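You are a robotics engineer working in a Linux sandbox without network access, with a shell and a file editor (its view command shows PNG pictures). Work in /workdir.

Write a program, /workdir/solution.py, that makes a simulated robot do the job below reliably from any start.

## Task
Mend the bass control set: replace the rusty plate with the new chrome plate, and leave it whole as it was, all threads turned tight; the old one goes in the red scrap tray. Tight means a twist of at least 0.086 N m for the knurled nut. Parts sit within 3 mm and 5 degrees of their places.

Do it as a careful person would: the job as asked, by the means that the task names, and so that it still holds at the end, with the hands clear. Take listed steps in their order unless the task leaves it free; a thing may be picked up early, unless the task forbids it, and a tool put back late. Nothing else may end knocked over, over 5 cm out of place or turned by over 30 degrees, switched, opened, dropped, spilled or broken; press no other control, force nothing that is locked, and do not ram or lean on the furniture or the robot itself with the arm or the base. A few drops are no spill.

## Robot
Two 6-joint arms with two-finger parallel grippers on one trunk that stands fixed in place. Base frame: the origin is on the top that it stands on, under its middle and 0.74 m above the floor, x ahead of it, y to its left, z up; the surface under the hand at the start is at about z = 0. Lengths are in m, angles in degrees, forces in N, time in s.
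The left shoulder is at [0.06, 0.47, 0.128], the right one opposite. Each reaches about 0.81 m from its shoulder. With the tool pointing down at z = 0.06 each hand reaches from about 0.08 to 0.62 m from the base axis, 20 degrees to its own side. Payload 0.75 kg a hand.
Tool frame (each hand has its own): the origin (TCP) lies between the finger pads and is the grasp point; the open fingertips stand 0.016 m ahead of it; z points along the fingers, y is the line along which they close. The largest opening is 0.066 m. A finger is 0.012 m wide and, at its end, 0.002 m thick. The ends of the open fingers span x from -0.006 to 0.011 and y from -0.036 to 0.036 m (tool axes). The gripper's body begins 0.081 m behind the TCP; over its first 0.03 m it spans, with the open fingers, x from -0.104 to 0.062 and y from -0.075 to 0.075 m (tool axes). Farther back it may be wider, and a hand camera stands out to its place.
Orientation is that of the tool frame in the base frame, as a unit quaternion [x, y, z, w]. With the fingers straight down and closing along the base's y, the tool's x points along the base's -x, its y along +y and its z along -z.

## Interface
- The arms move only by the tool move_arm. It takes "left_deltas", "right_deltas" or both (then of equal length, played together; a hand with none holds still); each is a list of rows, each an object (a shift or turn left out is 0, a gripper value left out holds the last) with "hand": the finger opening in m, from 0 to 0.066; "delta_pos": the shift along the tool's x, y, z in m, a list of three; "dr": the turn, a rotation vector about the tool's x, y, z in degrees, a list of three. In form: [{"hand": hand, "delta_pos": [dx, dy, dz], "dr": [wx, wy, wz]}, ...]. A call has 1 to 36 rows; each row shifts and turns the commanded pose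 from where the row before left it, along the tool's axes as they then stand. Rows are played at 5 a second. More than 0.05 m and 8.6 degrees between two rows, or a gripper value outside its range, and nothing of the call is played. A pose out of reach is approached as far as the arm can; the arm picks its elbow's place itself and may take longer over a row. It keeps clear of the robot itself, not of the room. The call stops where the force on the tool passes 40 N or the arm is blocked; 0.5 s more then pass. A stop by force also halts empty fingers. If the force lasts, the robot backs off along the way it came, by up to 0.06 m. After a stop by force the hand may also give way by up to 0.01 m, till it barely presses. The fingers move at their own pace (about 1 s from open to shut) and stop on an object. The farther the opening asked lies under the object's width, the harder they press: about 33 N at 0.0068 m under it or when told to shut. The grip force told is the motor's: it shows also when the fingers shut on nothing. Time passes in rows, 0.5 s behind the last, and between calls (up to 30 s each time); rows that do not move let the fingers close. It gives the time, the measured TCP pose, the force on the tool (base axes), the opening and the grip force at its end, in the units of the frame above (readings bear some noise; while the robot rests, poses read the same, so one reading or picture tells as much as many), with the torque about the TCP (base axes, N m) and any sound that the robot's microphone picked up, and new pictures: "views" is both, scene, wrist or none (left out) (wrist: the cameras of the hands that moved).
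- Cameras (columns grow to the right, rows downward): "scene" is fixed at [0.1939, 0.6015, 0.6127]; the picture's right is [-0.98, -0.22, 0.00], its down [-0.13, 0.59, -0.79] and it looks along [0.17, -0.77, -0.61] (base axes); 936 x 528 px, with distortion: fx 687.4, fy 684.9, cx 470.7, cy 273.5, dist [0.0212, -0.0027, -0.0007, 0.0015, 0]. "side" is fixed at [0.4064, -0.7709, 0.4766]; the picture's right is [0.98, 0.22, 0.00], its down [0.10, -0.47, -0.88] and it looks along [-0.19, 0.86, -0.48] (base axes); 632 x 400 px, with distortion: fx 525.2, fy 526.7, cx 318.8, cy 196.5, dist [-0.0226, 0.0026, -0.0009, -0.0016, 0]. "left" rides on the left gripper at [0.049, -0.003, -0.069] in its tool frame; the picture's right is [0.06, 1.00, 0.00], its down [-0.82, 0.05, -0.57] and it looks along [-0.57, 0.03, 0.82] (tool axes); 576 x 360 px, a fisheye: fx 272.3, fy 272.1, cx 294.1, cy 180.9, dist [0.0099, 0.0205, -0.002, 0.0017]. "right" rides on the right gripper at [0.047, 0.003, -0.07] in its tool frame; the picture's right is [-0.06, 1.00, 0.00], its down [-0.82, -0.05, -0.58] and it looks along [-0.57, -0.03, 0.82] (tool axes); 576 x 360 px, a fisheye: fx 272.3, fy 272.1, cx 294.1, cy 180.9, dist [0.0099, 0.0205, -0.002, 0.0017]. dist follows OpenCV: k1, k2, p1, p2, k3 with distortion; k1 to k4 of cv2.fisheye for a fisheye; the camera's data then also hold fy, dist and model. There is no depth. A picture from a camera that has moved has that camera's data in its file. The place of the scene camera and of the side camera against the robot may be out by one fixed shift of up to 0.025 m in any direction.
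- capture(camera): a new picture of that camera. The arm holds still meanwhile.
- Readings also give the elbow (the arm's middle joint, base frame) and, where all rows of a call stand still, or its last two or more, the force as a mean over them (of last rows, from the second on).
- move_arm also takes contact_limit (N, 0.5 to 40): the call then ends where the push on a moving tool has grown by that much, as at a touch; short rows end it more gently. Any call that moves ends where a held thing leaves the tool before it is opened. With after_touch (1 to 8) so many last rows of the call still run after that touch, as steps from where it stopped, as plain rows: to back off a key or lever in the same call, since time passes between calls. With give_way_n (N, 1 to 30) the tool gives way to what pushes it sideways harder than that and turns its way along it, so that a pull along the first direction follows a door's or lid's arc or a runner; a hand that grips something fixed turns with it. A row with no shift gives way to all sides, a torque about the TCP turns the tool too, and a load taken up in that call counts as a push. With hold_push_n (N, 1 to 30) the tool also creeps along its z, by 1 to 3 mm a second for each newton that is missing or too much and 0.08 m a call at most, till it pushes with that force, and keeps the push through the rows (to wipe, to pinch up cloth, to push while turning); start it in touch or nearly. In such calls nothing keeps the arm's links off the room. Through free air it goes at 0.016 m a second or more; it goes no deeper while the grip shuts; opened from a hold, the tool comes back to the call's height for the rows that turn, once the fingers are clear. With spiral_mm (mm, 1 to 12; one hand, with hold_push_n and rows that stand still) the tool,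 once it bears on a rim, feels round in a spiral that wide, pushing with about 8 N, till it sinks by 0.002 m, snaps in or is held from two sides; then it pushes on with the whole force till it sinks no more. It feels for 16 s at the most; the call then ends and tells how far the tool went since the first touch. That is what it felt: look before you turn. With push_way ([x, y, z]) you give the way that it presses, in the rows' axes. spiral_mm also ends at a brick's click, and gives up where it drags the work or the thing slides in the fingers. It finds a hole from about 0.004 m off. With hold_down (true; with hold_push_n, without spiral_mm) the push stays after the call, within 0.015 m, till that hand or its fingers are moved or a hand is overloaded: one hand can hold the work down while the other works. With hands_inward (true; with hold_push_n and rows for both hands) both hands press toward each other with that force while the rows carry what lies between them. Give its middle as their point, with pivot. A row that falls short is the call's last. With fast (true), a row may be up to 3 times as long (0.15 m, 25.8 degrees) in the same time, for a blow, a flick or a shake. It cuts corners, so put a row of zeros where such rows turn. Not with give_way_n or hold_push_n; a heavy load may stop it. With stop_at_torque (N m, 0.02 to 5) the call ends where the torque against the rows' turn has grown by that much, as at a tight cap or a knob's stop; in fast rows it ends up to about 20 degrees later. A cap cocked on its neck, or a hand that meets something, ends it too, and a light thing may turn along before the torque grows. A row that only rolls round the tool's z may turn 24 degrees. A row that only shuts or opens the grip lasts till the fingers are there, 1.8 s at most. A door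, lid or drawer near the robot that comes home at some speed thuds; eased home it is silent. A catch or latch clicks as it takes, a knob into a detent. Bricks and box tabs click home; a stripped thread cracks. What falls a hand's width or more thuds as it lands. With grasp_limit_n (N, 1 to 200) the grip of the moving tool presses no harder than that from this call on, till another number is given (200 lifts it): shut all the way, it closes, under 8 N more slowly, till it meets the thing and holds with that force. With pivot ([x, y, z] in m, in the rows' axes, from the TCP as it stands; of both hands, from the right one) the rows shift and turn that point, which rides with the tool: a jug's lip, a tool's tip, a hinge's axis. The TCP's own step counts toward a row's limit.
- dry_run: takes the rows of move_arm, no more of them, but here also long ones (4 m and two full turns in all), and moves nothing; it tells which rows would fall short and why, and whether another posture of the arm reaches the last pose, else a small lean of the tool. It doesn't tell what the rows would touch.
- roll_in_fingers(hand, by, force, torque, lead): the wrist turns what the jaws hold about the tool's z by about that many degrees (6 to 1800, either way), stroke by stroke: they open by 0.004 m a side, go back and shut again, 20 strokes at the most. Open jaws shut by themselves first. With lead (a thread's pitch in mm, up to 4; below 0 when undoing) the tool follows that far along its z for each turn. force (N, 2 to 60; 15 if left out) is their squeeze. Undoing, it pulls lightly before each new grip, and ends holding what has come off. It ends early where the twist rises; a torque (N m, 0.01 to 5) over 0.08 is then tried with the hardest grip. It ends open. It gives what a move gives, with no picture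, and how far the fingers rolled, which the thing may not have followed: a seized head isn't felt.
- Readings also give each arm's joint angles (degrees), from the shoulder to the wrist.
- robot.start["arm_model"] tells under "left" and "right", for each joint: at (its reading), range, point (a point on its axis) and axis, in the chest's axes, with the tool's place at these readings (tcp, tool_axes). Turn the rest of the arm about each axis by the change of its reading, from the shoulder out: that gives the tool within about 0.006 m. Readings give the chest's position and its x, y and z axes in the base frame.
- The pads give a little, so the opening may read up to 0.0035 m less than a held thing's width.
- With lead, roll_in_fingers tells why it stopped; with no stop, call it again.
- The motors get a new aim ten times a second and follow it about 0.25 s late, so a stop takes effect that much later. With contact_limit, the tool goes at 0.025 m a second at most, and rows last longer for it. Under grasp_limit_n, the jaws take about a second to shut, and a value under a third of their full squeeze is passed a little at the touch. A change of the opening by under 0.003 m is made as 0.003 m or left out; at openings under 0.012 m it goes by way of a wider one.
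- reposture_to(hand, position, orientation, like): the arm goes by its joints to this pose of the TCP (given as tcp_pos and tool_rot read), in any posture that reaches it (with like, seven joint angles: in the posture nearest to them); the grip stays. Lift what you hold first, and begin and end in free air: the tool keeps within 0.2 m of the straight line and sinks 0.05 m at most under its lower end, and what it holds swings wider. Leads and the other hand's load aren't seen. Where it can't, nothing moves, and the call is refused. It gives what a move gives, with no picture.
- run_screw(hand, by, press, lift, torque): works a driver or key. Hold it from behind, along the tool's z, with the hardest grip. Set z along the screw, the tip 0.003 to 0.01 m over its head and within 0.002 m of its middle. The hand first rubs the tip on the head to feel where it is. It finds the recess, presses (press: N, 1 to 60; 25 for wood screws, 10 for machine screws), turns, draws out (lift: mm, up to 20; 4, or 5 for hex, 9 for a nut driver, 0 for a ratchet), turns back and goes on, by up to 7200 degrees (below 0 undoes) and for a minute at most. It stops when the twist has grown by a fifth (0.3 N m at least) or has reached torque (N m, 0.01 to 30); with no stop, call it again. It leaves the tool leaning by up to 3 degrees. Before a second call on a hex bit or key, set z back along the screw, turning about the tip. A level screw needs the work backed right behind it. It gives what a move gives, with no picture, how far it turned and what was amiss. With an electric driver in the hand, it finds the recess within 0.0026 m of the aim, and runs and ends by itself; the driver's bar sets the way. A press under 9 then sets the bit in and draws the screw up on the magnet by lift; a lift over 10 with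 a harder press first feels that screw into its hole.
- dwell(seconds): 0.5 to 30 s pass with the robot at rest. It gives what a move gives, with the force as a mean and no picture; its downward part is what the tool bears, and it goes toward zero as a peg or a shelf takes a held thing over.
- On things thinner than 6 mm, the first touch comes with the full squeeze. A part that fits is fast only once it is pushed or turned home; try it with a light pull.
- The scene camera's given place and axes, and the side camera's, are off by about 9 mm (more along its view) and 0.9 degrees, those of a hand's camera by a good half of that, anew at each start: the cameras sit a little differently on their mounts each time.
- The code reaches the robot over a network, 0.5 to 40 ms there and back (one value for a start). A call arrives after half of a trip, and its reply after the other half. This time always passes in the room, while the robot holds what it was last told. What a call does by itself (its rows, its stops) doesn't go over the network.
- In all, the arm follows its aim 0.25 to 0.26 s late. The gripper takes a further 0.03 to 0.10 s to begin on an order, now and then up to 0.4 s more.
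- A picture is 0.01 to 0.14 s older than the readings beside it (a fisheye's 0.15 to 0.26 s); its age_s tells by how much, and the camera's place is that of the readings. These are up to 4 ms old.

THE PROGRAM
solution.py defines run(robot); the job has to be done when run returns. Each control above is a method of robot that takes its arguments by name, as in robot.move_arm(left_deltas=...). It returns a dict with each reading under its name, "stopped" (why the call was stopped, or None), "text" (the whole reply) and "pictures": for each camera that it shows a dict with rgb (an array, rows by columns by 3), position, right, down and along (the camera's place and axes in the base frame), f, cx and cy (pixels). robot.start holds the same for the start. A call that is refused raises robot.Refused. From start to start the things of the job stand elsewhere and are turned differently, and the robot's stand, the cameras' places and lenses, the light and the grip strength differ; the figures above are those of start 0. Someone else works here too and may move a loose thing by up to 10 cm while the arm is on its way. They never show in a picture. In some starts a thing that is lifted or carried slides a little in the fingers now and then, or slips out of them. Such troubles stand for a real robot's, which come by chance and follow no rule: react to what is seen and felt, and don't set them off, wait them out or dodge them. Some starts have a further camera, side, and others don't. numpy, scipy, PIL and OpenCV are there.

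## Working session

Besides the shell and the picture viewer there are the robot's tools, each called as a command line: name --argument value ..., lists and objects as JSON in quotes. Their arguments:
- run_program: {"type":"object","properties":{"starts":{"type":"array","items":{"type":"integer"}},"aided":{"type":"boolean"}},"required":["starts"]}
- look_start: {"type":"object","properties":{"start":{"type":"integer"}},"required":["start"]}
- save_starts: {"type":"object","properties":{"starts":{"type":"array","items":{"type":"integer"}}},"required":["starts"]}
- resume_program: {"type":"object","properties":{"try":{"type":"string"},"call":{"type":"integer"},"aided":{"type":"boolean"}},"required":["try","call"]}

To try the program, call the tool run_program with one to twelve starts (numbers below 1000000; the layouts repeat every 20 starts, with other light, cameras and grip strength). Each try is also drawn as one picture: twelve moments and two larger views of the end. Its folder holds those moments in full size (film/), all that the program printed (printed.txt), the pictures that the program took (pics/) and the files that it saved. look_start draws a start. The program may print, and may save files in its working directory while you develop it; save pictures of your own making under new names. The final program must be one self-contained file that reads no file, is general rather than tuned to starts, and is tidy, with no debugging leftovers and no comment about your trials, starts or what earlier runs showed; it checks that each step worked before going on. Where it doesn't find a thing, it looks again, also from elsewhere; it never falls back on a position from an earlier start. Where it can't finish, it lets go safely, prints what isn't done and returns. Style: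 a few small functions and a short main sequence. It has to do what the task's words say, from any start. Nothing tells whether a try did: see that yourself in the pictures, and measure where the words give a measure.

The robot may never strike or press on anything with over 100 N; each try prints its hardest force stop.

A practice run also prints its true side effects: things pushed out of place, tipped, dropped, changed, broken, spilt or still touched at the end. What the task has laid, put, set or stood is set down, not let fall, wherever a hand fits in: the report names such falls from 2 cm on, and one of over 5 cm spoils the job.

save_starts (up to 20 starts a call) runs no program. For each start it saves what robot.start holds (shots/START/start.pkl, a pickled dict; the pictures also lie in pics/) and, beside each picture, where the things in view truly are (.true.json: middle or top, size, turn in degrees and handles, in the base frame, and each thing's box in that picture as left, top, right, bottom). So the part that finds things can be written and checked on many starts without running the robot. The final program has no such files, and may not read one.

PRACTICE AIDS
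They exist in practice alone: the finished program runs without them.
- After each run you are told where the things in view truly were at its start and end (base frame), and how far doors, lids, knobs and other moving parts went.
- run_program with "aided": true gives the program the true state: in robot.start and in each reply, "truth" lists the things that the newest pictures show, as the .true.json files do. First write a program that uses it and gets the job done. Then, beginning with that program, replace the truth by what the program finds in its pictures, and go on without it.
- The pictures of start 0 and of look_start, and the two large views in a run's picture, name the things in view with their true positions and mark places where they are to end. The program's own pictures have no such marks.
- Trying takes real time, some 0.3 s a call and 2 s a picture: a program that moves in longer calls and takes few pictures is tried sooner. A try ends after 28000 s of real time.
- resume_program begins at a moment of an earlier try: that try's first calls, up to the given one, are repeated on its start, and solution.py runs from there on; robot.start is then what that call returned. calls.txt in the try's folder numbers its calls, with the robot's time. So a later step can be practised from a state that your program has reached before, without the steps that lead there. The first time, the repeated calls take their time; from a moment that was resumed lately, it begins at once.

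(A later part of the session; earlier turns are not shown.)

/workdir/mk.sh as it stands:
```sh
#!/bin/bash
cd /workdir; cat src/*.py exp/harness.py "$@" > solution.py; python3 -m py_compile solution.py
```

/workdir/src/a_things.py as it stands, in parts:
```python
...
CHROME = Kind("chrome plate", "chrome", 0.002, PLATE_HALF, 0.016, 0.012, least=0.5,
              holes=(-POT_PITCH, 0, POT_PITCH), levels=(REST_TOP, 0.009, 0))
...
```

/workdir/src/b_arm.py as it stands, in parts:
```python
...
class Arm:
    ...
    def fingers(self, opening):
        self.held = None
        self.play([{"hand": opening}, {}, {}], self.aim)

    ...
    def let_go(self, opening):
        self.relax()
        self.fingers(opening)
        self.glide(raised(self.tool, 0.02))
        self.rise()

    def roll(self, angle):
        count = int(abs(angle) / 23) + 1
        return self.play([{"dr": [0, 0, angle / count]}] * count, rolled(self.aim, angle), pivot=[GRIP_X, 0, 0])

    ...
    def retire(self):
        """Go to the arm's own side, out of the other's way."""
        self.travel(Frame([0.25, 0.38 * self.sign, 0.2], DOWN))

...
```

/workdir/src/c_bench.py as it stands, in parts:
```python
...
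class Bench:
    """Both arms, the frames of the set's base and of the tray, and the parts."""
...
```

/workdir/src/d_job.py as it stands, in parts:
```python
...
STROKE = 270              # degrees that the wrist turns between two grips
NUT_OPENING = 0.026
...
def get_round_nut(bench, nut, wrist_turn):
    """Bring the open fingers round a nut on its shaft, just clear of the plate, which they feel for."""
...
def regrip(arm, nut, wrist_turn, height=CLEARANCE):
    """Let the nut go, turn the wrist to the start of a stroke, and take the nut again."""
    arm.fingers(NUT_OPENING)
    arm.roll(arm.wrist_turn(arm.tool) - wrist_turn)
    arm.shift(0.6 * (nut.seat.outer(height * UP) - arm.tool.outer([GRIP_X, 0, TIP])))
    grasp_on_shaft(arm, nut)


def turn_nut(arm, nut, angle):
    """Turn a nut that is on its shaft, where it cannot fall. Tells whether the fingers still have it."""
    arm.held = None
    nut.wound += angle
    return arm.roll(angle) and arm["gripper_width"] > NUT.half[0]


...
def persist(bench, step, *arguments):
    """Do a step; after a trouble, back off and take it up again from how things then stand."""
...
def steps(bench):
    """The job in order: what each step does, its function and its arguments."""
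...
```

run_program --starts '[126,127,128,129,130,135,138,142,3141,27182,57713,141416]'

```text
start 126: the program ran to its end; ended at 2084 s after 2152 calls; force stops 0; side effects: none; picture: runs/074_start126/film.png
truly, at the start (base frame, m): chrome plate middle [0.331, 0.147, 0.019], turned -19.0 degrees; knurled nut middle [0.316, 0.012, 0.039], turned -90.0 degrees; dome knob middle [0.316, 0.012, 0.053], turned -90.0 degrees; knurled nut middle [0.316, -0.04, 0.039], turned -90.0 degrees; dome knob middle [0.316, -0.04, 0.053], turned -90.0 degrees; knurled nut middle [0.316, -0.092, 0.039], turned -90.0 degrees; dome knob middle [0.316, -0.092, 0.053], turned -90.0 degrees; rusty plate middle [0.316, -0.04, 0.035], turned -90.0 degrees; red scrap tray top [0.292, -0.256, 0.004], turned -88.0 degrees; scrap tray middle [0.292, -0.256, 0.014], turned -88.0 degrees; plate rest middle [0.331, 0.147, 0.009], turned -109.0 degrees; leaflet middle [0.598, -0.103, 0.133], turned -91.0 degrees; keeper bar middle [0.356, -0.48, 0.018], turned -90.0 degrees; keeper bar middle [0.301, -0.48, 0.018], turned -90.0 degrees; ribbed board middle [0.301, -0.48, 0.007], turned -90.0 degrees; ferrite bar middle [0.246, -0.48, 0.018], turned -90.0 degrees
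truly, at the end (base frame, m): chrome plate middle [0.316, -0.039, 0.035], turned -91.0 degrees; knurled nut middle [0.316, 0.012, 0.039], turned 140.0 degrees; dome knob middle [0.316, 0.012, 0.053], turned -91.0 degrees; knurled nut middle [0.316, -0.04, 0.039], turned 136.0 degrees; dome knob middle [0.316, -0.04, 0.053], turned -90.0 degrees; knurled nut middle [0.316, -0.092, 0.039], turned 132.0 degrees; dome knob middle [0.316, -0.092, 0.053], turned -90.0 degrees; rusty plate middle [0.297, -0.255, 0.005], turned -177.0 degrees; red scrap tray top [0.293, -0.256, 0.004], turned -88.0 degrees; ferrite bar middle [0.246, -0.48, 0.018], turned -90.0 degrees; keeper bar middle [0.301, -0.48, 0.018], turned -90.0 degrees; ribbed board middle [0.301, -0.48, 0.007], turned -90.0 degrees; scrap tray middle [0.293, -0.256, 0.014], turned -88.0 degrees; keeper bar middle [0.356, -0.48, 0.018], turned -90.0 degrees; plate rest middle [0.331, 0.147, 0.009], turned -109.0 degrees; pickup base middle [0.241, -0.66, 0.023], turned -90.0 degrees
The chrome plate is fitted, its nuts are tight, the knobs are on and the rusty plate is in the tray.

start 127: the program ran to its end; ended at 1982 s after 2146 calls; force stops 0; side effects: none; picture: runs/074_start127/film.png
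truly, at the start (base frame, m): chrome plate middle [0.223, 0.254, 0.019], turned 7.0 degrees; knurled nut middle [0.266, 0.112, 0.039], turned -90.0 degrees; dome knob middle [0.266, 0.112, 0.053], turned -90.0 degrees; knurled nut middle [0.266, 0.06, 0.039], turned -90.0 degrees; dome knob middle [0.266, 0.06, 0.053], turned -90.0 degrees; knurled nut middle [0.266, 0.008, 0.039], turned -90.0 degrees; dome knob middle [0.266, 0.008, 0.053], turned -90.0 degrees; rusty plate middle [0.266, 0.06, 0.035], turned -90.0 degrees; red scrap tray top [0.156, -0.04, 0.004], turned -166.0 degrees; scrap tray middle [0.156, -0.04, 0.014], turned -166.0 degrees; leaflet middle [0.522, -0.044, 0.133], turned -97.0 degrees; plate rest middle [0.223, 0.254, 0.009], turned -83.0 degrees; keeper bar middle [0.306, -0.38, 0.018], turned -90.0 degrees; keeper bar middle [0.251, -0.38, 0.018], turned -90.0 degrees; ribbed board middle [0.251, -0.38, 0.007], turned -90.0 degrees; ferrite bar middle [0.196, -0.38, 0.018], turned -90.0 degrees
truly, at the end (base frame, m): chrome plate middle [0.266, 0.061, 0.035], turned -90.0 degrees; knurled nut middle [0.266, 0.112, 0.039], turned 129.0 degrees; dome knob middle [0.266, 0.112, 0.053], turned -90.0 degrees; knurled nut middle [0.266, 0.06, 0.039], turned 157.0 degrees; dome knob middle [0.266, 0.06, 0.053], turned -90.0 degrees; knurled nut middle [0.266, 0.008, 0.039], turned 146.0 degrees; dome knob middle [0.266, 0.008, 0.053], turned -90.0 degrees; rusty plate middle [0.155, -0.04, 0.005], turned -74.0 degrees; red scrap tray top [0.153, -0.041, 0.004], turned -166.0 degrees; keeper bar middle [0.251, -0.38, 0.018], turned -90.0 degrees; ferrite bar middle [0.196, -0.38, 0.018], turned -90.0 degrees; keeper bar middle [0.306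, -0.38, 0.018], turned -90.0 degrees; ribbed board middle [0.251, -0.38, 0.007], turned -90.0 degrees; plate rest middle [0.223, 0.254, 0.009], turned -83.0 degrees; pickup base middle [0.191, -0.56, 0.023], turned -90.0 degrees; pickup shell middle [0.311, -0.56, 0.011], turned -90.0 degrees
The chrome plate is fitted, its nuts are tight, the knobs are on and the rusty plate is in the tray.

start 128: the program ran to its end; ended at 2087 s after 2200 calls; force stops 0; side effects: none; picture: runs/074_start128/film.png
truly, at the start (base frame, m): chrome plate middle [0.244, 0.131, 0.019], turned 15.0 degrees; knurled nut middle [0.366, 0.112, 0.039], turned -90.0 degrees; dome knob middle [0.366, 0.112, 0.053], turned -90.0 degrees; knurled nut middle [0.366, 0.06, 0.039], turned -90.0 degrees; dome knob middle [0.366, 0.06, 0.053], turned -90.0 degrees; knurled nut middle [0.366, 0.008, 0.039], turned -90.0 degrees; dome knob middle [0.366, 0.008, 0.053], turned -90.0 degrees; rusty plate middle [0.366, 0.06, 0.035], turned -90.0 degrees; red scrap tray top [0.282, -0.167, 0.004], turned -58.0 degrees; plate rest middle [0.244, 0.131, 0.009], turned -75.0 degrees; scrap tray middle [0.282, -0.167, 0.014], turned -58.0 degrees; leaflet middle [0.631, 0.032, 0.133], turned -86.0 degrees; ferrite bar middle [0.296, -0.38, 0.018], turned -90.0 degrees; keeper bar middle [0.351, -0.38, 0.018], turned -90.0 degrees; ribbed board middle [0.351, -0.38, 0.007], turned -90.0 degrees; keeper bar middle [0.406, -0.38, 0.018], turned -90.0 degrees
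truly, at the end (base frame, m): chrome plate middle [0.366, 0.061, 0.035], turned -90.0 degrees; knurled nut middle [0.366, 0.112, 0.039], turned 97.0 degrees; dome knob middle [0.366, 0.112, 0.053], turned -90.0 degrees; knurled nut middle [0.366, 0.06, 0.039], turned 167.0 degrees; dome knob middle [0.366, 0.06, 0.053], turned -90.0 degrees; knurled nut middle [0.366, 0.008, 0.039], turned 163.0 degrees; dome knob middle [0.366, 0.008, 0.053], turned -90.0 degrees; rusty plate middle [0.286, -0.168, 0.005], turned 33.0 degrees; red scrap tray top [0.286, -0.168, 0.004], turned -58.0 degrees; ferrite bar middle [0.296, -0.38, 0.018], turned -90.0 degrees; keeper bar middle [0.351, -0.38, 0.018], turned -90.0 degrees; ribbed board middle [0.351, -0.38, 0.007], turned -90.0 degrees; keeper bar middle [0.406, -0.38, 0.018], turned -90.0 degrees; pickup base middle [0.291, -0.56, 0.023], turned -90.0 degrees; scrap tray middle [0.286, -0.168, 0.014], turned -58.0 degrees; pickup shell middle [0.411, -0.56, 0.011], turned -90.0 degrees
The chrome plate is fitted, its nuts are tight, the knobs are on and the rusty plate is in the tray.

start 129: the program ran to its end; ended at 2131 s after 2176 calls; force stops 0; side effects: none; picture: runs/074_start129/film.png
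truly, at the start (base frame, m): chrome plate middle [0.267, 0.197, 0.019], turned 3.0 degrees; knurled nut middle [0.366, 0.112, 0.039], turned -90.0 degrees; dome knob middle [0.366, 0.112, 0.053], turned -90.0 degrees; knurled nut middle [0.366, 0.06, 0.039], turned -90.0 degrees; dome knob middle [0.366, 0.06, 0.053], turned -90.0 degrees; knurled nut middle [0.366, 0.008, 0.039], turned -90.0 degrees; dome knob middle [0.366, 0.008, 0.053], turned -90.0 degrees; rusty plate middle [0.366, 0.06, 0.035], turned -90.0 degrees; red scrap tray top [0.255, -0.15, 0.004], turned -95.0 degrees; plate rest middle [0.267, 0.197, 0.009], turned -87.0 degrees; scrap tray middle [0.255, -0.15, 0.014], turned -95.0 degrees; leaflet middle [0.623, 0.012, 0.133], turned -84.0 degrees; keeper bar middle [0.351, -0.38, 0.018], turned -90.0 degrees; ferrite bar middle [0.296, -0.38, 0.018], turned -90.0 degrees; keeper bar middle [0.406, -0.38, 0.018], turned -90.0 degrees; ribbed board middle [0.351, -0.38, 0.007], turned -90.0 degrees
truly, at the end (base frame, m): chrome plate middle [0.366, 0.06, 0.035], turned -89.0 degrees; knurled nut middle [0.366, 0.112, 0.039], turned 117.0 degrees; dome knob middle [0.366, 0.112, 0.053], turned -90.0 degrees; knurled nut middle [0.366, 0.06, 0.039], turned 159.0 degrees; dome knob middle [0.366, 0.06, 0.053], turned -91.0 degrees; knurled nut middle [0.366, 0.008, 0.039], turned 156.0 degrees; dome knob middle [0.366, 0.008, 0.053], turned -90.0 degrees; rusty plate middle [0.253, -0.142, 0.005], turned 174.0 degrees; red scrap tray top [0.255, -0.149, 0.004], turned -95.0 degrees; ferrite bar middle [0.296, -0.38, 0.018], turned -90.0 degrees; keeper bar middle [0.351, -0.38, 0.018], turned -90.0 degrees; ribbed board middle [0.351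, -0.38, 0.007], turned -90.0 degrees; keeper bar middle [0.406, -0.38, 0.018], turned -90.0 degrees; pickup base middle [0.291, -0.56, 0.023], turned -90.0 degrees; plate rest middle [0.267, 0.198, 0.009], turned -87.0 degrees; pickup shell middle [0.411, -0.56, 0.011], turned -90.0 degrees
The chrome plate is fitted, its nuts are tight, the knobs are on and the rusty plate is in the tray.

start 130: the program ran to its end; ended at 2044 s after 2196 calls; force stops 0; side effects: none; picture: runs/074_start130/film.png
truly, at the start (base frame, m): chrome plate middle [0.345, 0.151, 0.019], turned -5.0 degrees; knurled nut middle [0.366, 0.012, 0.039], turned -90.0 degrees; dome knob middle [0.366, 0.012, 0.053], turned -90.0 degrees; knurled nut middle [0.366, -0.04, 0.039], turned -90.0 degrees; dome knob middle [0.366, -0.04, 0.053], turned -90.0 degrees; knurled nut middle [0.366, -0.092, 0.039], turned -90.0 degrees; dome knob middle [0.366, -0.092, 0.053], turned -90.0 degrees; rusty plate middle [0.366, -0.04, 0.035], turned -90.0 degrees; red scrap tray top [0.294, -0.248, 0.004], turned -100.0 degrees; plate rest middle [0.345, 0.151, 0.009], turned -95.0 degrees; scrap tray middle [0.294, -0.248, 0.014], turned -100.0 degrees; leaflet middle [0.609, 0.017, 0.133], turned -84.0 degrees; ferrite bar middle [0.296, -0.48, 0.018], turned -90.0 degrees; keeper bar middle [0.351, -0.48, 0.018], turned -90.0 degrees; ribbed board middle [0.351, -0.48, 0.007], turned -90.0 degrees; keeper bar middle [0.406, -0.48, 0.018], turned -90.0 degrees
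truly, at the end (base frame, m): chrome plate middle [0.366, -0.04, 0.035], turned 90.0 degrees; knurled nut middle [0.366, 0.012, 0.039], turned 163.0 degrees; dome knob middle [0.366, 0.012, 0.053], turned -90.0 degrees; knurled nut middle [0.366, -0.04, 0.039], turned 142.0 degrees; dome knob middle [0.366, -0.04, 0.053], turned -89.0 degrees; knurled nut middle [0.366, -0.092, 0.039], turned 109.0 degrees; dome knob middle [0.366, -0.092, 0.053], turned -90.0 degrees; rusty plate middle [0.294, -0.242, 0.005], turned 170.0 degrees; red scrap tray top [0.294, -0.247, 0.004], turned -100.0 degrees; ferrite bar middle [0.296, -0.48, 0.018], turned -90.0 degrees; keeper bar middle [0.351, -0.48, 0.018], turned -90.0 degrees; scrap tray middle [0.294, -0.247, 0.014], turned -100.0 degrees; ribbed board middle [0.351, -0.48, 0.007], turned -90.0 degrees; keeper bar middle [0.406, -0.48, 0.018], turned -90.0 degrees; plate rest middle [0.345, 0.151, 0.009], turned -95.0 degrees; pickup base middle [0.291, -0.66, 0.023], turned -90.0 degrees
The chrome plate is fitted, its nuts are tight, the knobs are on and the rusty plate is in the tray.

start 135: the program ran to its end; ended at 2105 s after 2219 calls; force stops 0; side effects: none; picture: runs/074_start135/film.png
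truly, at the start (base frame, m): chrome plate middle [0.31, 0.283, 0.019], turned -35.0 degrees; knurled nut middle [0.366, 0.112, 0.039], turned -90.0 degrees; dome knob middle [0.366, 0.112, 0.053], turned -90.0 degrees; knurled nut middle [0.366, 0.06, 0.039], turned -90.0 degrees; dome knob middle [0.366, 0.06, 0.053], turned -90.0 degrees; knurled nut middle [0.366, 0.008, 0.039], turned -90.0 degrees; dome knob middle [0.366, 0.008, 0.053], turned -90.0 degrees; rusty plate middle [0.366, 0.06, 0.035], turned -90.0 degrees; red scrap tray top [0.34, -0.166, 0.004], turned -90.0 degrees; plate rest middle [0.31, 0.283, 0.009], turned -125.0 degrees; scrap tray middle [0.34, -0.166, 0.014], turned -90.0 degrees; leaflet middle [0.602, 0.089, 0.133], turned -89.0 degrees; keeper bar middle [0.351, -0.38, 0.018], turned -90.0 degrees; ferrite bar middle [0.296, -0.38, 0.018], turned -90.0 degrees; keeper bar middle [0.406, -0.38, 0.018], turned -90.0 degrees; ribbed board middle [0.351, -0.38, 0.007], turned -90.0 degrees
truly, at the end (base frame, m): chrome plate middle [0.366, 0.061, 0.035], turned -91.0 degrees; knurled nut middle [0.366, 0.112, 0.039], turned 84.0 degrees; dome knob middle [0.366, 0.112, 0.053], turned -90.0 degrees; knurled nut middle [0.366, 0.06, 0.039], turned 162.0 degrees; dome knob middle [0.366, 0.06, 0.053], turned -90.0 degrees; knurled nut middle [0.366, 0.008, 0.039], turned -116.0 degrees; dome knob middle [0.366, 0.008, 0.053], turned -91.0 degrees; rusty plate middle [0.341, -0.164, 0.005], turned 1.0 degrees; red scrap tray top [0.341, -0.165, 0.004], turned -90.0 degrees; ferrite bar middle [0.296, -0.38, 0.018], turned -90.0 degrees; keeper bar middle [0.351, -0.38, 0.018], turned -90.0 degrees; ribbed board middle [0.351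, -0.38, 0.007], turned -90.0 degrees; plate rest middle [0.31, 0.283, 0.009], turned -125.0 degrees; keeper bar middle [0.406, -0.38, 0.018], turned -90.0 degrees; pickup base middle [0.291, -0.56, 0.023], turned -90.0 degrees; pickup shell middle [0.411, -0.56, 0.011], turned -90.0 degrees
The chrome plate is fitted, its nuts are tight, the knobs are on and the rusty plate is in the tray.

start 138: the program ran to its end; ended at 2050 s after 2156 calls; force stops 0; side effects: none; picture: runs/074_start138/film.png
truly, at the start (base frame, m): chrome plate middle [0.378, 0.251, 0.019], turned 19.0 degrees; knurled nut middle [0.366, 0.112, 0.039], turned -90.0 degrees; dome knob middle [0.366, 0.112, 0.053], turned -90.0 degrees; knurled nut middle [0.366, 0.06, 0.039], turned -90.0 degrees; dome knob middle [0.366, 0.06, 0.053], turned -90.0 degrees; knurled nut middle [0.366, 0.008, 0.039], turned -90.0 degrees; dome knob middle [0.366, 0.008, 0.053], turned -90.0 degrees; rusty plate middle [0.366, 0.06, 0.035], turned -90.0 degrees; red scrap tray top [0.299, -0.156, 0.004], turned -62.0 degrees; plate rest middle [0.378, 0.251, 0.009], turned -71.0 degrees; scrap tray middle [0.299, -0.156, 0.014], turned -62.0 degrees; leaflet middle [0.601, 0.04, 0.133], turned -88.0 degrees; keeper bar middle [0.351, -0.38, 0.018], turned -90.0 degrees; ferrite bar middle [0.296, -0.38, 0.018], turned -90.0 degrees; keeper bar middle [0.406, -0.38, 0.018], turned -90.0 degrees; ribbed board middle [0.351, -0.38, 0.007], turned -90.0 degrees
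truly, at the end (base frame, m): chrome plate middle [0.366, 0.061, 0.035], turned -90.0 degrees; knurled nut middle [0.366, 0.112, 0.039], turned 129.0 degrees; dome knob middle [0.366, 0.112, 0.053], turned -91.0 degrees; knurled nut middle [0.366, 0.06, 0.039], turned 167.0 degrees; dome knob middle [0.366, 0.06, 0.053], turned -90.0 degrees; knurled nut middle [0.366, 0.008, 0.039], turned 163.0 degrees; dome knob middle [0.366, 0.008, 0.053], turned -90.0 degrees; rusty plate middle [0.301, -0.153, 0.005], turned 29.0 degrees; red scrap tray top [0.301, -0.159, 0.004], turned -62.0 degrees; ferrite bar middle [0.296, -0.38, 0.018], turned -90.0 degrees; keeper bar middle [0.351, -0.38, 0.018], turned -90.0 degrees; ribbed board middle [0.351, -0.38, 0.007], turned -90.0 degrees; keeper bar middle [0.406, -0.38, 0.018], turned -90.0 degrees; pickup base middle [0.291, -0.56, 0.023], turned -90.0 degrees; plate rest middle [0.378, 0.251, 0.009], turned -71.0 degrees; scrap tray middle [0.301, -0.159, 0.014], turned -62.0 degrees
The chrome plate is fitted, its nuts are tight, the knobs are on and the rusty plate is in the tray.

start 142: the program ran to its end; ended at 2117 s after 2241 calls; force stops 0; side effects: none; picture: runs/074_start142/film.png
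truly, at the start (base frame, m): chrome plate middle [0.242, 0.136, 0.019], turned -10.0 degrees; knurled nut middle [0.366, 0.112, 0.039], turned -90.0 degrees; dome knob middle [0.366, 0.112, 0.053], turned -90.0 degrees; knurled nut middle [0.366, 0.06, 0.039], turned -90.0 degrees; dome knob middle [0.366, 0.06, 0.053], turned -90.0 degrees; knurled nut middle [0.366, 0.008, 0.039], turned -90.0 degrees; dome knob middle [0.366, 0.008, 0.053], turned -90.0 degrees; rusty plate middle [0.366, 0.06, 0.035], turned -90.0 degrees; red scrap tray top [0.34, -0.152, 0.004], turned -96.0 degrees; scrap tray middle [0.34, -0.152, 0.014], turned -96.0 degrees; plate rest middle [0.242, 0.136, 0.009], turned -100.0 degrees; leaflet middle [0.588, 0.034, 0.133], turned -89.0 degrees; keeper bar middle [0.351, -0.38, 0.018], turned -90.0 degrees; ferrite bar middle [0.296, -0.38, 0.018], turned -90.0 degrees; keeper bar middle [0.406, -0.38, 0.018], turned -90.0 degrees; ribbed board middle [0.351, -0.38, 0.007], turned -90.0 degrees
truly, at the end (base frame, m): chrome plate middle [0.366, 0.061, 0.035], turned -91.0 degrees; knurled nut middle [0.366, 0.112, 0.039], turned 30.0 degrees; dome knob middle [0.366, 0.112, 0.053], turned -90.0 degrees; knurled nut middle [0.366, 0.06, 0.039], turned 24.0 degrees; dome knob middle [0.366, 0.06, 0.053], turned -92.0 degrees; knurled nut middle [0.366, 0.008, 0.039], turned 87.0 degrees; dome knob middle [0.366, 0.008, 0.053], turned -91.0 degrees; rusty plate middle [0.341, -0.152, 0.005], turned -6.0 degrees; red scrap tray top [0.341, -0.154, 0.004], turned -96.0 degrees; ferrite bar middle [0.296, -0.38, 0.018], turned -90.0 degrees; keeper bar middle [0.351, -0.38, 0.018], turned -90.0 degrees; ribbed board middle [0.351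, -0.38, 0.007], turned -90.0 degrees; keeper bar middle [0.406, -0.38, 0.018], turned -90.0 degrees; pickup base middle [0.291, -0.56, 0.023], turned -90.0 degrees; pickup shell middle [0.411, -0.56, 0.011], turned -90.0 degrees; plate rest middle [0.242, 0.136, 0.009], turned -100.0 degrees
The chrome plate is fitted, its nuts are tight, the knobs are on and the rusty plate is in the tray.

start 3141: the program ran to its end; ended at 2229 s after 2399 calls; force stops 0; side effects: none; picture: runs/074_start3141/film.png
truly, at the start (base frame, m): chrome plate middle [0.405, 0.202, 0.019], turned 32.0 degrees; knurled nut middle [0.316, 0.062, 0.039], turned -90.0 degrees; dome knob middle [0.316, 0.062, 0.053], turned -90.0 degrees; knurled nut middle [0.316, 0.01, 0.039], turned -90.0 degrees; dome knob middle [0.316, 0.01, 0.053], turned -90.0 degrees; knurled nut middle [0.316, -0.042, 0.039], turned -90.0 degrees; dome knob middle [0.316, -0.042, 0.053], turned -90.0 degrees; rusty plate middle [0.316, 0.01, 0.035], turned -90.0 degrees; red scrap tray top [0.223, -0.042, 0.004], turned 5.0 degrees; leaflet middle [0.492, -0.111, 0.133], turned -82.0 degrees; plate rest middle [0.405, 0.202, 0.009], turned -58.0 degrees; scrap tray middle [0.223, -0.042, 0.014], turned 5.0 degrees; keeper bar middle [0.356, -0.43, 0.018], turned -90.0 degrees; keeper bar middle [0.301, -0.43, 0.018], turned -90.0 degrees; ribbed board middle [0.301, -0.43, 0.007], turned -90.0 degrees; ferrite bar middle [0.246, -0.43, 0.018], turned -90.0 degrees
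truly, at the end (base frame, m): chrome plate middle [0.316, 0.011, 0.035], turned -90.0 degrees; knurled nut middle [0.316, 0.062, 0.039], turned 153.0 degrees; dome knob middle [0.316, 0.062, 0.053], turned -89.0 degrees; knurled nut middle [0.316, 0.01, 0.039], turned 163.0 degrees; dome knob middle [0.316, 0.01, 0.053], turned -113.0 degrees; knurled nut middle [0.316, -0.042, 0.039], turned 138.0 degrees; dome knob middle [0.316, -0.042, 0.053], turned -89.0 degrees; rusty plate middle [0.22, -0.042, 0.005], turned -84.0 degrees; red scrap tray top [0.221, -0.042, 0.004], turned 5.0 degrees; ferrite bar middle [0.246, -0.43, 0.018], turned -90.0 degrees; keeper bar middle [0.301, -0.43, 0.018], turned -90.0 degrees; ribbed board middle [0.301, -0.43, 0.007], turned -90.0 degrees; keeper bar middle [0.356, -0.43, 0.018], turned -90.0 degrees; pickup base middle [0.241, -0.61, 0.023], turned -90.0 degrees; plate rest middle [0.405, 0.202, 0.009], turned -58.0 degrees; pickup shell middle [0.361, -0.61, 0.011], turned -90.0 degrees
The chrome plate is fitted, its nuts are tight, the knobs are on and the rusty plate is in the tray.

start 27182: the program ran to its end; ended at 2086 s after 2184 calls; force stops 0; side effects: none; picture: runs/074_start27182/film.png
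truly, at the start (base frame, m): chrome plate middle [0.242, 0.136, 0.019], turned -10.0 degrees; knurled nut middle [0.366, 0.112, 0.039], turned -90.0 degrees; dome knob middle [0.366, 0.112, 0.053], turned -90.0 degrees; knurled nut middle [0.366, 0.06, 0.039], turned -90.0 degrees; dome knob middle [0.366, 0.06, 0.053], turned -90.0 degrees; knurled nut middle [0.366, 0.008, 0.039], turned -90.0 degrees; dome knob middle [0.366, 0.008, 0.053], turned -90.0 degrees; rusty plate middle [0.366, 0.06, 0.035], turned -90.0 degrees; red scrap tray top [0.34, -0.152, 0.004], turned -96.0 degrees; scrap tray middle [0.34, -0.152, 0.014], turned -96.0 degrees; plate rest middle [0.242, 0.136, 0.009], turned -100.0 degrees; leaflet middle [0.588, 0.034, 0.133], turned -89.0 degrees; keeper bar middle [0.351, -0.38, 0.018], turned -90.0 degrees; ferrite bar middle [0.296, -0.38, 0.018], turned -90.0 degrees; keeper bar middle [0.406, -0.38, 0.018], turned -90.0 degrees; ribbed board middle [0.351, -0.38, 0.007], turned -90.0 degrees
truly, at the end (base frame, m): chrome plate middle [0.366, 0.06, 0.035], turned -91.0 degrees; knurled nut middle [0.366, 0.112, 0.039], turned 96.0 degrees; dome knob middle [0.366, 0.112, 0.053], turned -92.0 degrees; knurled nut middle [0.366, 0.06, 0.039], turned 168.0 degrees; dome knob middle [0.366, 0.06, 0.053], turned -92.0 degrees; knurled nut middle [0.366, 0.008, 0.039], turned 156.0 degrees; dome knob middle [0.366, 0.008, 0.053], turned -90.0 degrees; rusty plate middle [0.342, -0.152, 0.005], turned -7.0 degrees; red scrap tray top [0.341, -0.154, 0.004], turned -97.0 degrees; ferrite bar middle [0.296, -0.38, 0.018], turned -90.0 degrees; keeper bar middle [0.351, -0.38, 0.018], turned -90.0 degrees; ribbed board middle [0.351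, -0.38, 0.007], turned -90.0 degrees; keeper bar middle [0.406, -0.38, 0.018], turned -90.0 degrees; pickup base middle [0.291, -0.56, 0.023], turned -90.0 degrees; pickup shell middle [0.411, -0.56, 0.011], turned -90.0 degrees; plate rest middle [0.242, 0.136, 0.009], turned -100.0 degrees
The chrome plate is fitted, its nuts are tight, the knobs are on and the rusty plate is in the tray.

start 57713: the program ran to its end; ended at 2085 s after 2184 calls; force stops 0; side effects: none; picture: runs/074_start57713/film.png
truly, at the start (base frame, m): chrome plate middle [0.414, 0.293, 0.019], turned 24.0 degrees; knurled nut middle [0.366, 0.112, 0.039], turned -90.0 degrees; dome knob middle [0.366, 0.112, 0.053], turned -90.0 degrees; knurled nut middle [0.366, 0.06, 0.039], turned -90.0 degrees; dome knob middle [0.366, 0.06, 0.053], turned -90.0 degrees; knurled nut middle [0.366, 0.008, 0.039], turned -90.0 degrees; dome knob middle [0.366, 0.008, 0.053], turned -90.0 degrees; rusty plate middle [0.366, 0.06, 0.035], turned -90.0 degrees; red scrap tray top [0.369, -0.138, 0.004], turned -58.0 degrees; scrap tray middle [0.369, -0.138, 0.014], turned -58.0 degrees; plate rest middle [0.414, 0.293, 0.009], turned -66.0 degrees; leaflet middle [0.632, 0.099, 0.133], turned -91.0 degrees; keeper bar middle [0.351, -0.38, 0.018], turned -90.0 degrees; ferrite bar middle [0.296, -0.38, 0.018], turned -90.0 degrees; keeper bar middle [0.406, -0.38, 0.018], turned -90.0 degrees; ribbed board middle [0.351, -0.38, 0.007], turned -90.0 degrees
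truly, at the end (base frame, m): chrome plate middle [0.366, 0.061, 0.035], turned -90.0 degrees; knurled nut middle [0.366, 0.112, 0.039], turned 117.0 degrees; dome knob middle [0.366, 0.112, 0.053], turned -91.0 degrees; knurled nut middle [0.366, 0.06, 0.039], turned 167.0 degrees; dome knob middle [0.366, 0.06, 0.053], turned -91.0 degrees; knurled nut middle [0.366, 0.008, 0.039], turned 164.0 degrees; dome knob middle [0.366, 0.008, 0.053], turned -113.0 degrees; rusty plate middle [0.367, -0.13, 0.005], turned 34.0 degrees; red scrap tray top [0.37, -0.137, 0.004], turned -57.0 degrees; ferrite bar middle [0.296, -0.38, 0.018], turned -90.0 degrees; keeper bar middle [0.351, -0.38, 0.018], turned -90.0 degrees; ribbed board middle [0.351, -0.38, 0.007], turned -90.0 degrees; keeper bar middle [0.406, -0.38, 0.018], turned -90.0 degrees; pickup base middle [0.291, -0.56, 0.023], turned -90.0 degrees; plate rest middle [0.414, 0.293, 0.009], turned -66.0 degrees; scrap tray middle [0.37, -0.137, 0.014], turned -57.0 degrees
The chrome plate is fitted, its nuts are tight, the knobs are on and the rusty plate is in the tray.

start 141416: the program ran to its end; ended at 2095 s after 2205 calls; force stops 0; side effects: none; picture: runs/074_start141416/film.png
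truly, at the start (base frame, m): chrome plate middle [0.289, 0.198, 0.019], turned 20.0 degrees; knurled nut middle [0.316, 0.012, 0.039], turned -90.0 degrees; dome knob middle [0.316, 0.012, 0.053], turned -90.0 degrees; knurled nut middle [0.316, -0.04, 0.039], turned -90.0 degrees; dome knob middle [0.316, -0.04, 0.053], turned -90.0 degrees; knurled nut middle [0.316, -0.092, 0.039], turned -90.0 degrees; dome knob middle [0.316, -0.092, 0.053], turned -90.0 degrees; rusty plate middle [0.316, -0.04, 0.035], turned -90.0 degrees; red scrap tray top [0.338, -0.219, 0.004], turned -105.0 degrees; scrap tray middle [0.338, -0.219, 0.014], turned -105.0 degrees; plate rest middle [0.289, 0.198, 0.009], turned -70.0 degrees; leaflet middle [0.589, 0.067, 0.133], turned -91.0 degrees; keeper bar middle [0.356, -0.48, 0.018], turned -90.0 degrees; keeper bar middle [0.301, -0.48, 0.018], turned -90.0 degrees; ribbed board middle [0.301, -0.48, 0.007], turned -90.0 degrees; ferrite bar middle [0.246, -0.48, 0.018], turned -90.0 degrees
truly, at the end (base frame, m): chrome plate middle [0.316, -0.039, 0.035], turned -91.0 degrees; knurled nut middle [0.316, 0.012, 0.039], turned 151.0 degrees; dome knob middle [0.316, 0.012, 0.053], turned -90.0 degrees; knurled nut middle [0.316, -0.04, 0.039], turned 143.0 degrees; dome knob middle [0.316, -0.04, 0.053], turned -90.0 degrees; knurled nut middle [0.316, -0.092, 0.039], turned 129.0 degrees; dome knob middle [0.316, -0.092, 0.053], turned -90.0 degrees; rusty plate middle [0.342, -0.221, 0.005], turned 163.0 degrees; red scrap tray top [0.34, -0.22, 0.004], turned -105.0 degrees; ferrite bar middle [0.246, -0.48, 0.018], turned -90.0 degrees; keeper bar middle [0.301, -0.48, 0.018], turned -90.0 degrees; ribbed board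 middle [0.301, -0.48, 0.007], turned -90.0 degrees; keeper bar middle [0.356, -0.48, 0.018], turned -90.0 degrees; scrap tray middle [0.34, -0.22, 0.014], turned -105.0 degrees; plate rest middle [0.289, 0.198, 0.009], turned -70.0 degrees; pickup base middle [0.241, -0.66, 0.023], turned -90.0 degrees
The chrome plate is fitted, its nuts are tight, the knobs are on and the rusty plate is in the tray.
```

```bash
cd /workdir && ls runs/074_start142; sed -n '1200,1206p' runs/074_start142/calls.txt | cut -c1-250; cat tq.py
```

```text
calls.txt
film
film.png
pics
printed.txt
solution.py
1200 1174.9 s move_arm
1201 1175.6 s move_arm
1202 1176.4 s move_arm
1203 1177.1 s move_arm
1204 1177.8 s move_arm
1205 1178.5 s move_arm
1206 1179.3 s move_arm
import sys,glob,re
for f in sorted(glob.glob('/workdir/runs/%s_start*/trace.txt'%sys.argv[1])):
    s=open(f).read(); out=[]
    for blk in s.split('>> tighten_nut')[1:]:
        blk=blk.split('>> fit_nut')[0].split('>> carry')[0]
        t=[(int(a),float(b)) for a,b in re.findall(r'roll (-?\d+) tz (-?[\d.]+)',blk)]
        tz=[b for a,b in t]; med=sorted(tz)[len(tz)//2]
        out.append('%4d deg %s'%(270+sum(a for a,b in t),' '.join('%.2f'%(x-med) for x in tz[-3:])))
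    print(f.split('/')[3],' | '.join(out))
```

```bash
cd /workdir && cmp solution.py old/solution_073.py && ./mk.sh && echo built
```

```text
built
```

run_program --starts '[142,135,125]'

```text
start 142: the program ran to its end; ended at 2073 s after 2193 calls; force stops 1, the hardest at 40 N; side effects: none; picture: runs/075_start142/film.png
truly, at the start (base frame, m): chrome plate middle [0.242, 0.136, 0.019], turned -10.0 degrees; knurled nut middle [0.366, 0.112, 0.039], turned -90.0 degrees; dome knob middle [0.366, 0.112, 0.053], turned -90.0 degrees; knurled nut middle [0.366, 0.06, 0.039], turned -90.0 degrees; dome knob middle [0.366, 0.06, 0.053], turned -90.0 degrees; knurled nut middle [0.366, 0.008, 0.039], turned -90.0 degrees; dome knob middle [0.366, 0.008, 0.053], turned -90.0 degrees; rusty plate middle [0.366, 0.06, 0.035], turned -90.0 degrees; red scrap tray top [0.34, -0.152, 0.004], turned -96.0 degrees; scrap tray middle [0.34, -0.152, 0.014], turned -96.0 degrees; plate rest middle [0.242, 0.136, 0.009], turned -100.0 degrees; leaflet middle [0.588, 0.034, 0.133], turned -89.0 degrees; keeper bar middle [0.351, -0.38, 0.018], turned -90.0 degrees; ferrite bar middle [0.296, -0.38, 0.018], turned -90.0 degrees; keeper bar middle [0.406, -0.38, 0.018], turned -90.0 degrees; ribbed board middle [0.351, -0.38, 0.007], turned -90.0 degrees
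truly, at the end (base frame, m): chrome plate middle [0.366, 0.06, 0.035], turned -91.0 degrees; knurled nut middle [0.366, 0.112, 0.039], turned 96.0 degrees; dome knob middle [0.366, 0.112, 0.053], turned -91.0 degrees; knurled nut middle [0.366, 0.06, 0.039], turned 166.0 degrees; dome knob middle [0.366, 0.06, 0.053], turned -90.0 degrees; knurled nut middle [0.366, 0.008, 0.039], turned 164.0 degrees; dome knob middle [0.366, 0.008, 0.053], turned -91.0 degrees; rusty plate middle [0.339, -0.152, 0.005], turned -6.0 degrees; red scrap tray top [0.341, -0.154, 0.004], turned -96.0 degrees; ferrite bar middle [0.296, -0.38, 0.018], turned -90.0 degrees; keeper bar middle [0.351, -0.38, 0.018], turned -90.0 degrees; ribbed board middle [0.351, -0.38, 0.007], turned -90.0 degrees; keeper bar middle [0.406, -0.38, 0.018], turned -90.0 degrees; pickup base middle [0.291, -0.56, 0.023], turned -90.0 degrees; pickup shell middle [0.411, -0.56, 0.011], turned -90.0 degrees; plate rest middle [0.242, 0.136, 0.009], turned -100.0 degrees
The chrome plate is fitted, its nuts are tight, the knobs are on and the rusty plate is in the tray.
calls 2193 real 1033

start 135: the program ran to its end; ended at 2065 s after 2167 calls; force stops 0; side effects: none; picture: runs/075_start135/film.png
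truly, at the start (base frame, m): chrome plate middle [0.31, 0.283, 0.019], turned -35.0 degrees; knurled nut middle [0.366, 0.112, 0.039], turned -90.0 degrees; dome knob middle [0.366, 0.112, 0.053], turned -90.0 degrees; knurled nut middle [0.366, 0.06, 0.039], turned -90.0 degrees; dome knob middle [0.366, 0.06, 0.053], turned -90.0 degrees; knurled nut middle [0.366, 0.008, 0.039], turned -90.0 degrees; dome knob middle [0.366, 0.008, 0.053], turned -90.0 degrees; rusty plate middle [0.366, 0.06, 0.035], turned -90.0 degrees; red scrap tray top [0.34, -0.166, 0.004], turned -90.0 degrees; plate rest middle [0.31, 0.283, 0.009], turned -125.0 degrees; scrap tray middle [0.34, -0.166, 0.014], turned -90.0 degrees; leaflet middle [0.602, 0.089, 0.133], turned -89.0 degrees; keeper bar middle [0.351, -0.38, 0.018], turned -90.0 degrees; ferrite bar middle [0.296, -0.38, 0.018], turned -90.0 degrees; keeper bar middle [0.406, -0.38, 0.018], turned -90.0 degrees; ribbed board middle [0.351, -0.38, 0.007], turned -90.0 degrees
truly, at the end (base frame, m): chrome plate middle [0.366, 0.061, 0.035], turned -90.0 degrees; knurled nut middle [0.366, 0.112, 0.039], turned 149.0 degrees; dome knob middle [0.366, 0.112, 0.053], turned -90.0 degrees; knurled nut middle [0.366, 0.06, 0.039], turned 158.0 degrees; dome knob middle [0.366, 0.06, 0.053], turned -90.0 degrees; knurled nut middle [0.366, 0.008, 0.039], turned -46.0 degrees; dome knob middle [0.366, 0.008, 0.053], turned -91.0 degrees; rusty plate middle [0.341, -0.163, 0.005], turned 0.0 degrees; red scrap tray top [0.34, -0.167, 0.004], turned -90.0 degrees; ferrite bar middle [0.296, -0.38, 0.018], turned -90.0 degrees; keeper bar middle [0.351, -0.38, 0.018], turned -90.0 degrees; ribbed board middle [0.351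, -0.38, 0.007], turned -90.0 degrees; plate rest middle [0.31, 0.282, 0.009], turned -125.0 degrees; keeper bar middle [0.406, -0.38, 0.018], turned -90.0 degrees; pickup base middle [0.291, -0.56, 0.023], turned -90.0 degrees; pickup shell middle [0.411, -0.56, 0.011], turned -90.0 degrees
The chrome plate is fitted, its nuts are tight, the knobs are on and the rusty plate is in the tray.
calls 2167 real 1021

start 125: the program ran to its end; ended at 2123 s after 2219 calls; force stops 0; side effects: none; picture: runs/075_start125/film.png
truly, at the start (base frame, m): chrome plate middle [0.319, 0.135, 0.019], turned -33.0 degrees; knurled nut middle [0.266, 0.012, 0.039], turned -90.0 degrees; dome knob middle [0.266, 0.012, 0.053], turned -90.0 degrees; knurled nut middle [0.266, -0.04, 0.039], turned -90.0 degrees; dome knob middle [0.266, -0.04, 0.053], turned -90.0 degrees; knurled nut middle [0.266, -0.092, 0.039], turned -90.0 degrees; dome knob middle [0.266, -0.092, 0.053], turned -90.0 degrees; rusty plate middle [0.266, -0.04, 0.035], turned -90.0 degrees; red scrap tray top [0.226, -0.277, 0.004], turned -87.0 degrees; plate rest middle [0.319, 0.135, 0.009], turned -123.0 degrees; leaflet middle [0.529, -0.047, 0.133], turned -86.0 degrees; scrap tray middle [0.226, -0.277, 0.014], turned -87.0 degrees; keeper bar middle [0.306, -0.48, 0.018], turned -90.0 degrees; keeper bar middle [0.251, -0.48, 0.018], turned -90.0 degrees; ribbed board middle [0.251, -0.48, 0.007], turned -90.0 degrees; ferrite bar middle [0.196, -0.48, 0.018], turned -90.0 degrees
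truly, at the end (base frame, m): chrome plate middle [0.266, -0.04, 0.035], turned -90.0 degrees; knurled nut middle [0.266, 0.012, 0.039], turned 115.0 degrees; dome knob middle [0.266, 0.012, 0.053], turned -90.0 degrees; knurled nut middle [0.266, -0.04, 0.039], turned 149.0 degrees; dome knob middle [0.266, -0.04, 0.053], turned -90.0 degrees; knurled nut middle [0.266, -0.092, 0.039], turned 146.0 degrees; dome knob middle [0.266, -0.092, 0.053], turned -95.0 degrees; rusty plate middle [0.229, -0.276, 0.005], turned -177.0 degrees; red scrap tray top [0.227, -0.279, 0.004], turned -87.0 degrees; keeper bar middle [0.251, -0.48, 0.018], turned -90.0 degrees; ferrite bar middle [0.196, -0.48, 0.018], turned -90.0 degrees; scrap tray middle [0.227, -0.279, 0.014], turned -87.0 degrees; keeper bar middle [0.306, -0.48, 0.018], turned -90.0 degrees; ribbed board middle [0.251, -0.48, 0.007], turned -90.0 degrees; plate rest middle [0.319, 0.135, 0.009], turned -123.0 degrees; pickup base middle [0.191, -0.66, 0.023], turned -90.0 degrees
1803 knob does not stand under ha; The chrome plate is fitted, its nuts are tight, the knobs are on and the rusty plate is in the tray.
calls 2219 real 1047
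```

```bash
cd /workdir && cp old/solution_073.py solution.py && python3 tq.py 075 && python3 - <<'E'
import re
s=open('/workdir/runs/075_start142/trace.txt').read()
for blk in s.split('>> tighten_nut')[1:]:
    blk=blk.split('>> fit_nut')[0].split('>> carry')[0]
    t=re.findall(r'roll (-?\d+) tz (-?[\d.]+) j (-?\d+).* w ([\d.]+)',blk)
    print(' '.join('%s'%b for a,b,j,w in t[-24:]),'| w',t[-1][3],'j',t[-1][2])
E
```

```text
075_start125 2240 deg 0.03 0.16 0.21 | 2200 deg 0.05 0.17 0.24 | 2190 deg 0.07 0.13 0.23
075_start135 2220 deg 0.11 0.20 0.26 | 2210 deg 0.11 0.14 0.30 | 2400 deg 0.11 0.21 0.25
075_start142 2230 deg 0.05 0.19 0.25 | 2200 deg 0.03 0.17 0.21 | 2200 deg 0.08 0.16 0.21
0.15 0.18 0.17 0.16 0.14 0.14 0.14 0.13 0.15 0.10 0.12 0.12 0.11 0.11 0.15 0.14 0.13 0.13 0.12 0.18 0.19 0.20 0.34 0.40 | w 14.7 j 78
0.16 0.15 0.13 0.18 0.13 0.12 0.11 0.14 0.13 0.16 0.13 0.09 0.12 0.09 0.08 0.12 0.12 0.11 0.17 0.15 0.26 0.18 0.32 0.36 | w 14.6 j 108
0.18 0.19 0.15 0.18 0.13 0.12 0.10 0.13 0.12 0.11 0.13 0.17 0.15 0.16 0.14 0.16 0.12 0.15 0.15 0.10 0.18 0.24 0.32 0.37 | w 14.7 j 109
```

```bash
cd /workdir && grep -B7 -A7 "stopped.*force\|force.*stopped\|40 N" runs/075_start142/trace.txt | cut -c1-220 | head -40; cat > exp/check.py <<'E'

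def main(robot):
    global best_match
    _bm=best_match
    best_match=lambda b,k,n: _bm(b,k,n) if k is not CHROME else n
    r=robot.dwell(seconds=0.5); robot.start=dict(r); robot.start['pictures']={s:robot.capture(camera=s)['pictures'][s] for s in ('left','right')}
    bench=Bench(robot); persist(bench,survey); S=steps(bench)
    for _,*s in S[:3]: persist(bench,*s)
    for nut in bench.nuts:
        arm=get_round_nut(bench,nut,STROKE/2); regrip(arm,nut,STROKE/2); t=[]
        for k in range(5):
            turn_nut(arm,nut,10); t.append(arm['torque'][2])
        arm.fingers(NUT_OPENING); f=[]
        for k in range(8):
            arm.roll(10); f.append(arm['torque'][2])
        print(np.round(t,2),'free',np.round(np.median(f),2)); arm.let_go(NUT_OPENING)
    bench.arm.retire()
E
./mk.sh exp/check.py
```

```text
1907       correct l [ 1.4  2.   0.3 -4.   0.4  0.   3.1]
1915     glide True miss [-0.1  0.1 -1.2  0.1  0.1 -0.1] l tip [372.9  15.4  58. ] F [  9. -15.   2.] w 18.8
1923     glide True miss [-0.9  0.2  0.9  0.1  0.1 -0.1] l tip [372.1  15.5  50.1] F [0. 0. 7.] w 18.8
1924     glide False miss [-0.8  0.  11.8  0.2  0.1 -0.1] l tip [372.2  15.3  49. ] F [-5.  8.  6.] w 18.8
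1924     touch 4.8
1941     [move_arm] heard: snap
1941     press dz 5.3 l tip [372.2  15.8  45.3] F [-3.  5. 25.] w 18.8
1943     [move_arm] stops so far: 1, the hardest at 40 N / stopped in row 3 (left hand): the force on the tool passed its limit at 40 N (the readings are from after the stop); the commanded pose is now the measured one
1944     [dwell] stops so far: 1, the hardest at 40 N
1945     [move_arm] stops so far: 1, the hardest at 40 N
1946     [move_arm] stops so far: 1, the hardest at 40 N
1947     [move_arm] stops so far: 1, the hardest at 40 N
1948     [move_arm] stops so far: 1, the hardest at 40 N
1949     [move_arm] stops so far: 1, the hardest at 40 N
1950     [move_arm] stops so far: 1, the hardest at 40 N
1951     [move_arm] stops so far: 1, the hardest at 40 N
1952     [move_arm] stops so far: 1, the hardest at 40 N
1953     [move_arm] stops so far: 1, the hardest at 40 N
1954     [move_arm] stops so far: 1, the hardest at 40 N
1955     [move_arm] stops so far: 1, the hardest at 40 N
1955     glide True miss [-0.4  0.8 -0.6  0.7  0.5  0.2] l tip [372.2  15.9  64. ] F [-7. 11. -4.] w 33.8
1956     [move_arm] stops so far: 1, the hardest at 40 N
1956 >> carry knob67.1
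1956   >> pick_up knob67.1
1957     [move_arm] stops so far: 1, the hardest at 40 N
1957     >> hover
1959       [move_arm] stops so far: 1, the hardest at 40 N
1960       [move_arm] stops so far: 1, the hardest at 40 N
1961       [dwell] stops so far: 1, the hardest at 40 N
1962       find knob r30 [306.3  62.6   0. ] [0.  0.  1.5] d [0.8 0. ] s 0.99
1963     [dwell] stops so far: 1, the hardest at 40 N
1965     >> hover
1966       [move_arm] stops so far: 1, the hardest at 40 N
1967       [move_arm] stops so far: 1, the hardest at 40 N
1968       [dwell] stops so far: 1, the hardest at 40 N
1969       find knob r30 [306.3  62.6   0. ] [0.  0.  1.4] d [0. 0.] s 0.98
1970     [move_arm] stops so far: 1, the hardest at 40 N
1971     [move_arm] stops so far: 1, the hardest at 40 N
1972     [move_arm] stops so far: 1, the hardest at 40 N
1973     [move_arm] stops so far: 1, the hardest at 40 N
```

resume_program --try "074_start142" --call 2241

```text
start 142: the program ran to its end; ended at 2955 s after 707 calls; force stops 0; side effects: none; picture: runs/076_start142/film.png
truly, at the start (base frame, m): chrome plate middle [0.242, 0.136, 0.019], turned -10.0 degrees; knurled nut middle [0.366, 0.112, 0.039], turned -90.0 degrees; dome knob middle [0.366, 0.112, 0.053], turned -90.0 degrees; knurled nut middle [0.366, 0.06, 0.039], turned -90.0 degrees; dome knob middle [0.366, 0.06, 0.053], turned -90.0 degrees; knurled nut middle [0.366, 0.008, 0.039], turned -90.0 degrees; dome knob middle [0.366, 0.008, 0.053], turned -90.0 degrees; rusty plate middle [0.366, 0.06, 0.035], turned -90.0 degrees; red scrap tray top [0.34, -0.152, 0.004], turned -96.0 degrees; scrap tray middle [0.34, -0.152, 0.014], turned -96.0 degrees; plate rest middle [0.242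, 0.136, 0.009], turned -100.0 degrees; leaflet middle [0.588, 0.034, 0.133], turned -89.0 degrees; keeper bar middle [0.351, -0.38, 0.018], turned -90.0 degrees; ferrite bar middle [0.296, -0.38, 0.018], turned -90.0 degrees; keeper bar middle [0.406, -0.38, 0.018], turned -90.0 degrees; ribbed board middle [0.351, -0.38, 0.007], turned -90.0 degrees
truly, at the end (base frame, m): chrome plate middle [0.366, 0.061, 0.035], turned -91.0 degrees; knurled nut middle [0.366, 0.112, 0.039], turned 30.0 degrees; dome knob middle [0.366, 0.112, 0.053], turned -90.0 degrees; knurled nut middle [0.366, 0.06, 0.039], turned 24.0 degrees; dome knob middle [0.366, 0.06, 0.053], turned -92.0 degrees; knurled nut middle [0.366, 0.008, 0.039], turned 87.0 degrees; dome knob middle [0.366, 0.008, 0.053], turned -91.0 degrees; rusty plate middle [0.341, -0.152, 0.005], turned -6.0 degrees; red scrap tray top [0.341, -0.154, 0.004], turned -96.0 degrees; keeper bar middle [0.406, -0.38, 0.018], turned -90.0 degrees; keeper bar middle [0.351, -0.38, 0.018], turned -90.0 degrees; ribbed board middle [0.351, -0.38, 0.007], turned -90.0 degrees; ferrite bar middle [0.296, -0.38, 0.018], turned -90.0 degrees; scrap tray middle [0.341, -0.154, 0.014], turned -96.0 degrees; leaflet middle [0.605, -0.56, 0.133], turned -90.0 degrees; pickup shell middle [0.411, -0.56, 0.011], turned -90.0 degrees
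59 set does not show where it s; 131 set does not show where it s; 202 set does not show where it s; 273 set does not show where it s; 346 set does not show where it s; 419 set does not show where it s; 491 set does not show where it s; 563 set does not show where it s; 635 set does not show where it s; 707 set does not show where it s; END Trouble('the set does not show where it should')
calls 707 real 458
```

```bash
cd /workdir && cp old/solution_073.py solution.py
```

```text
(no output)
```

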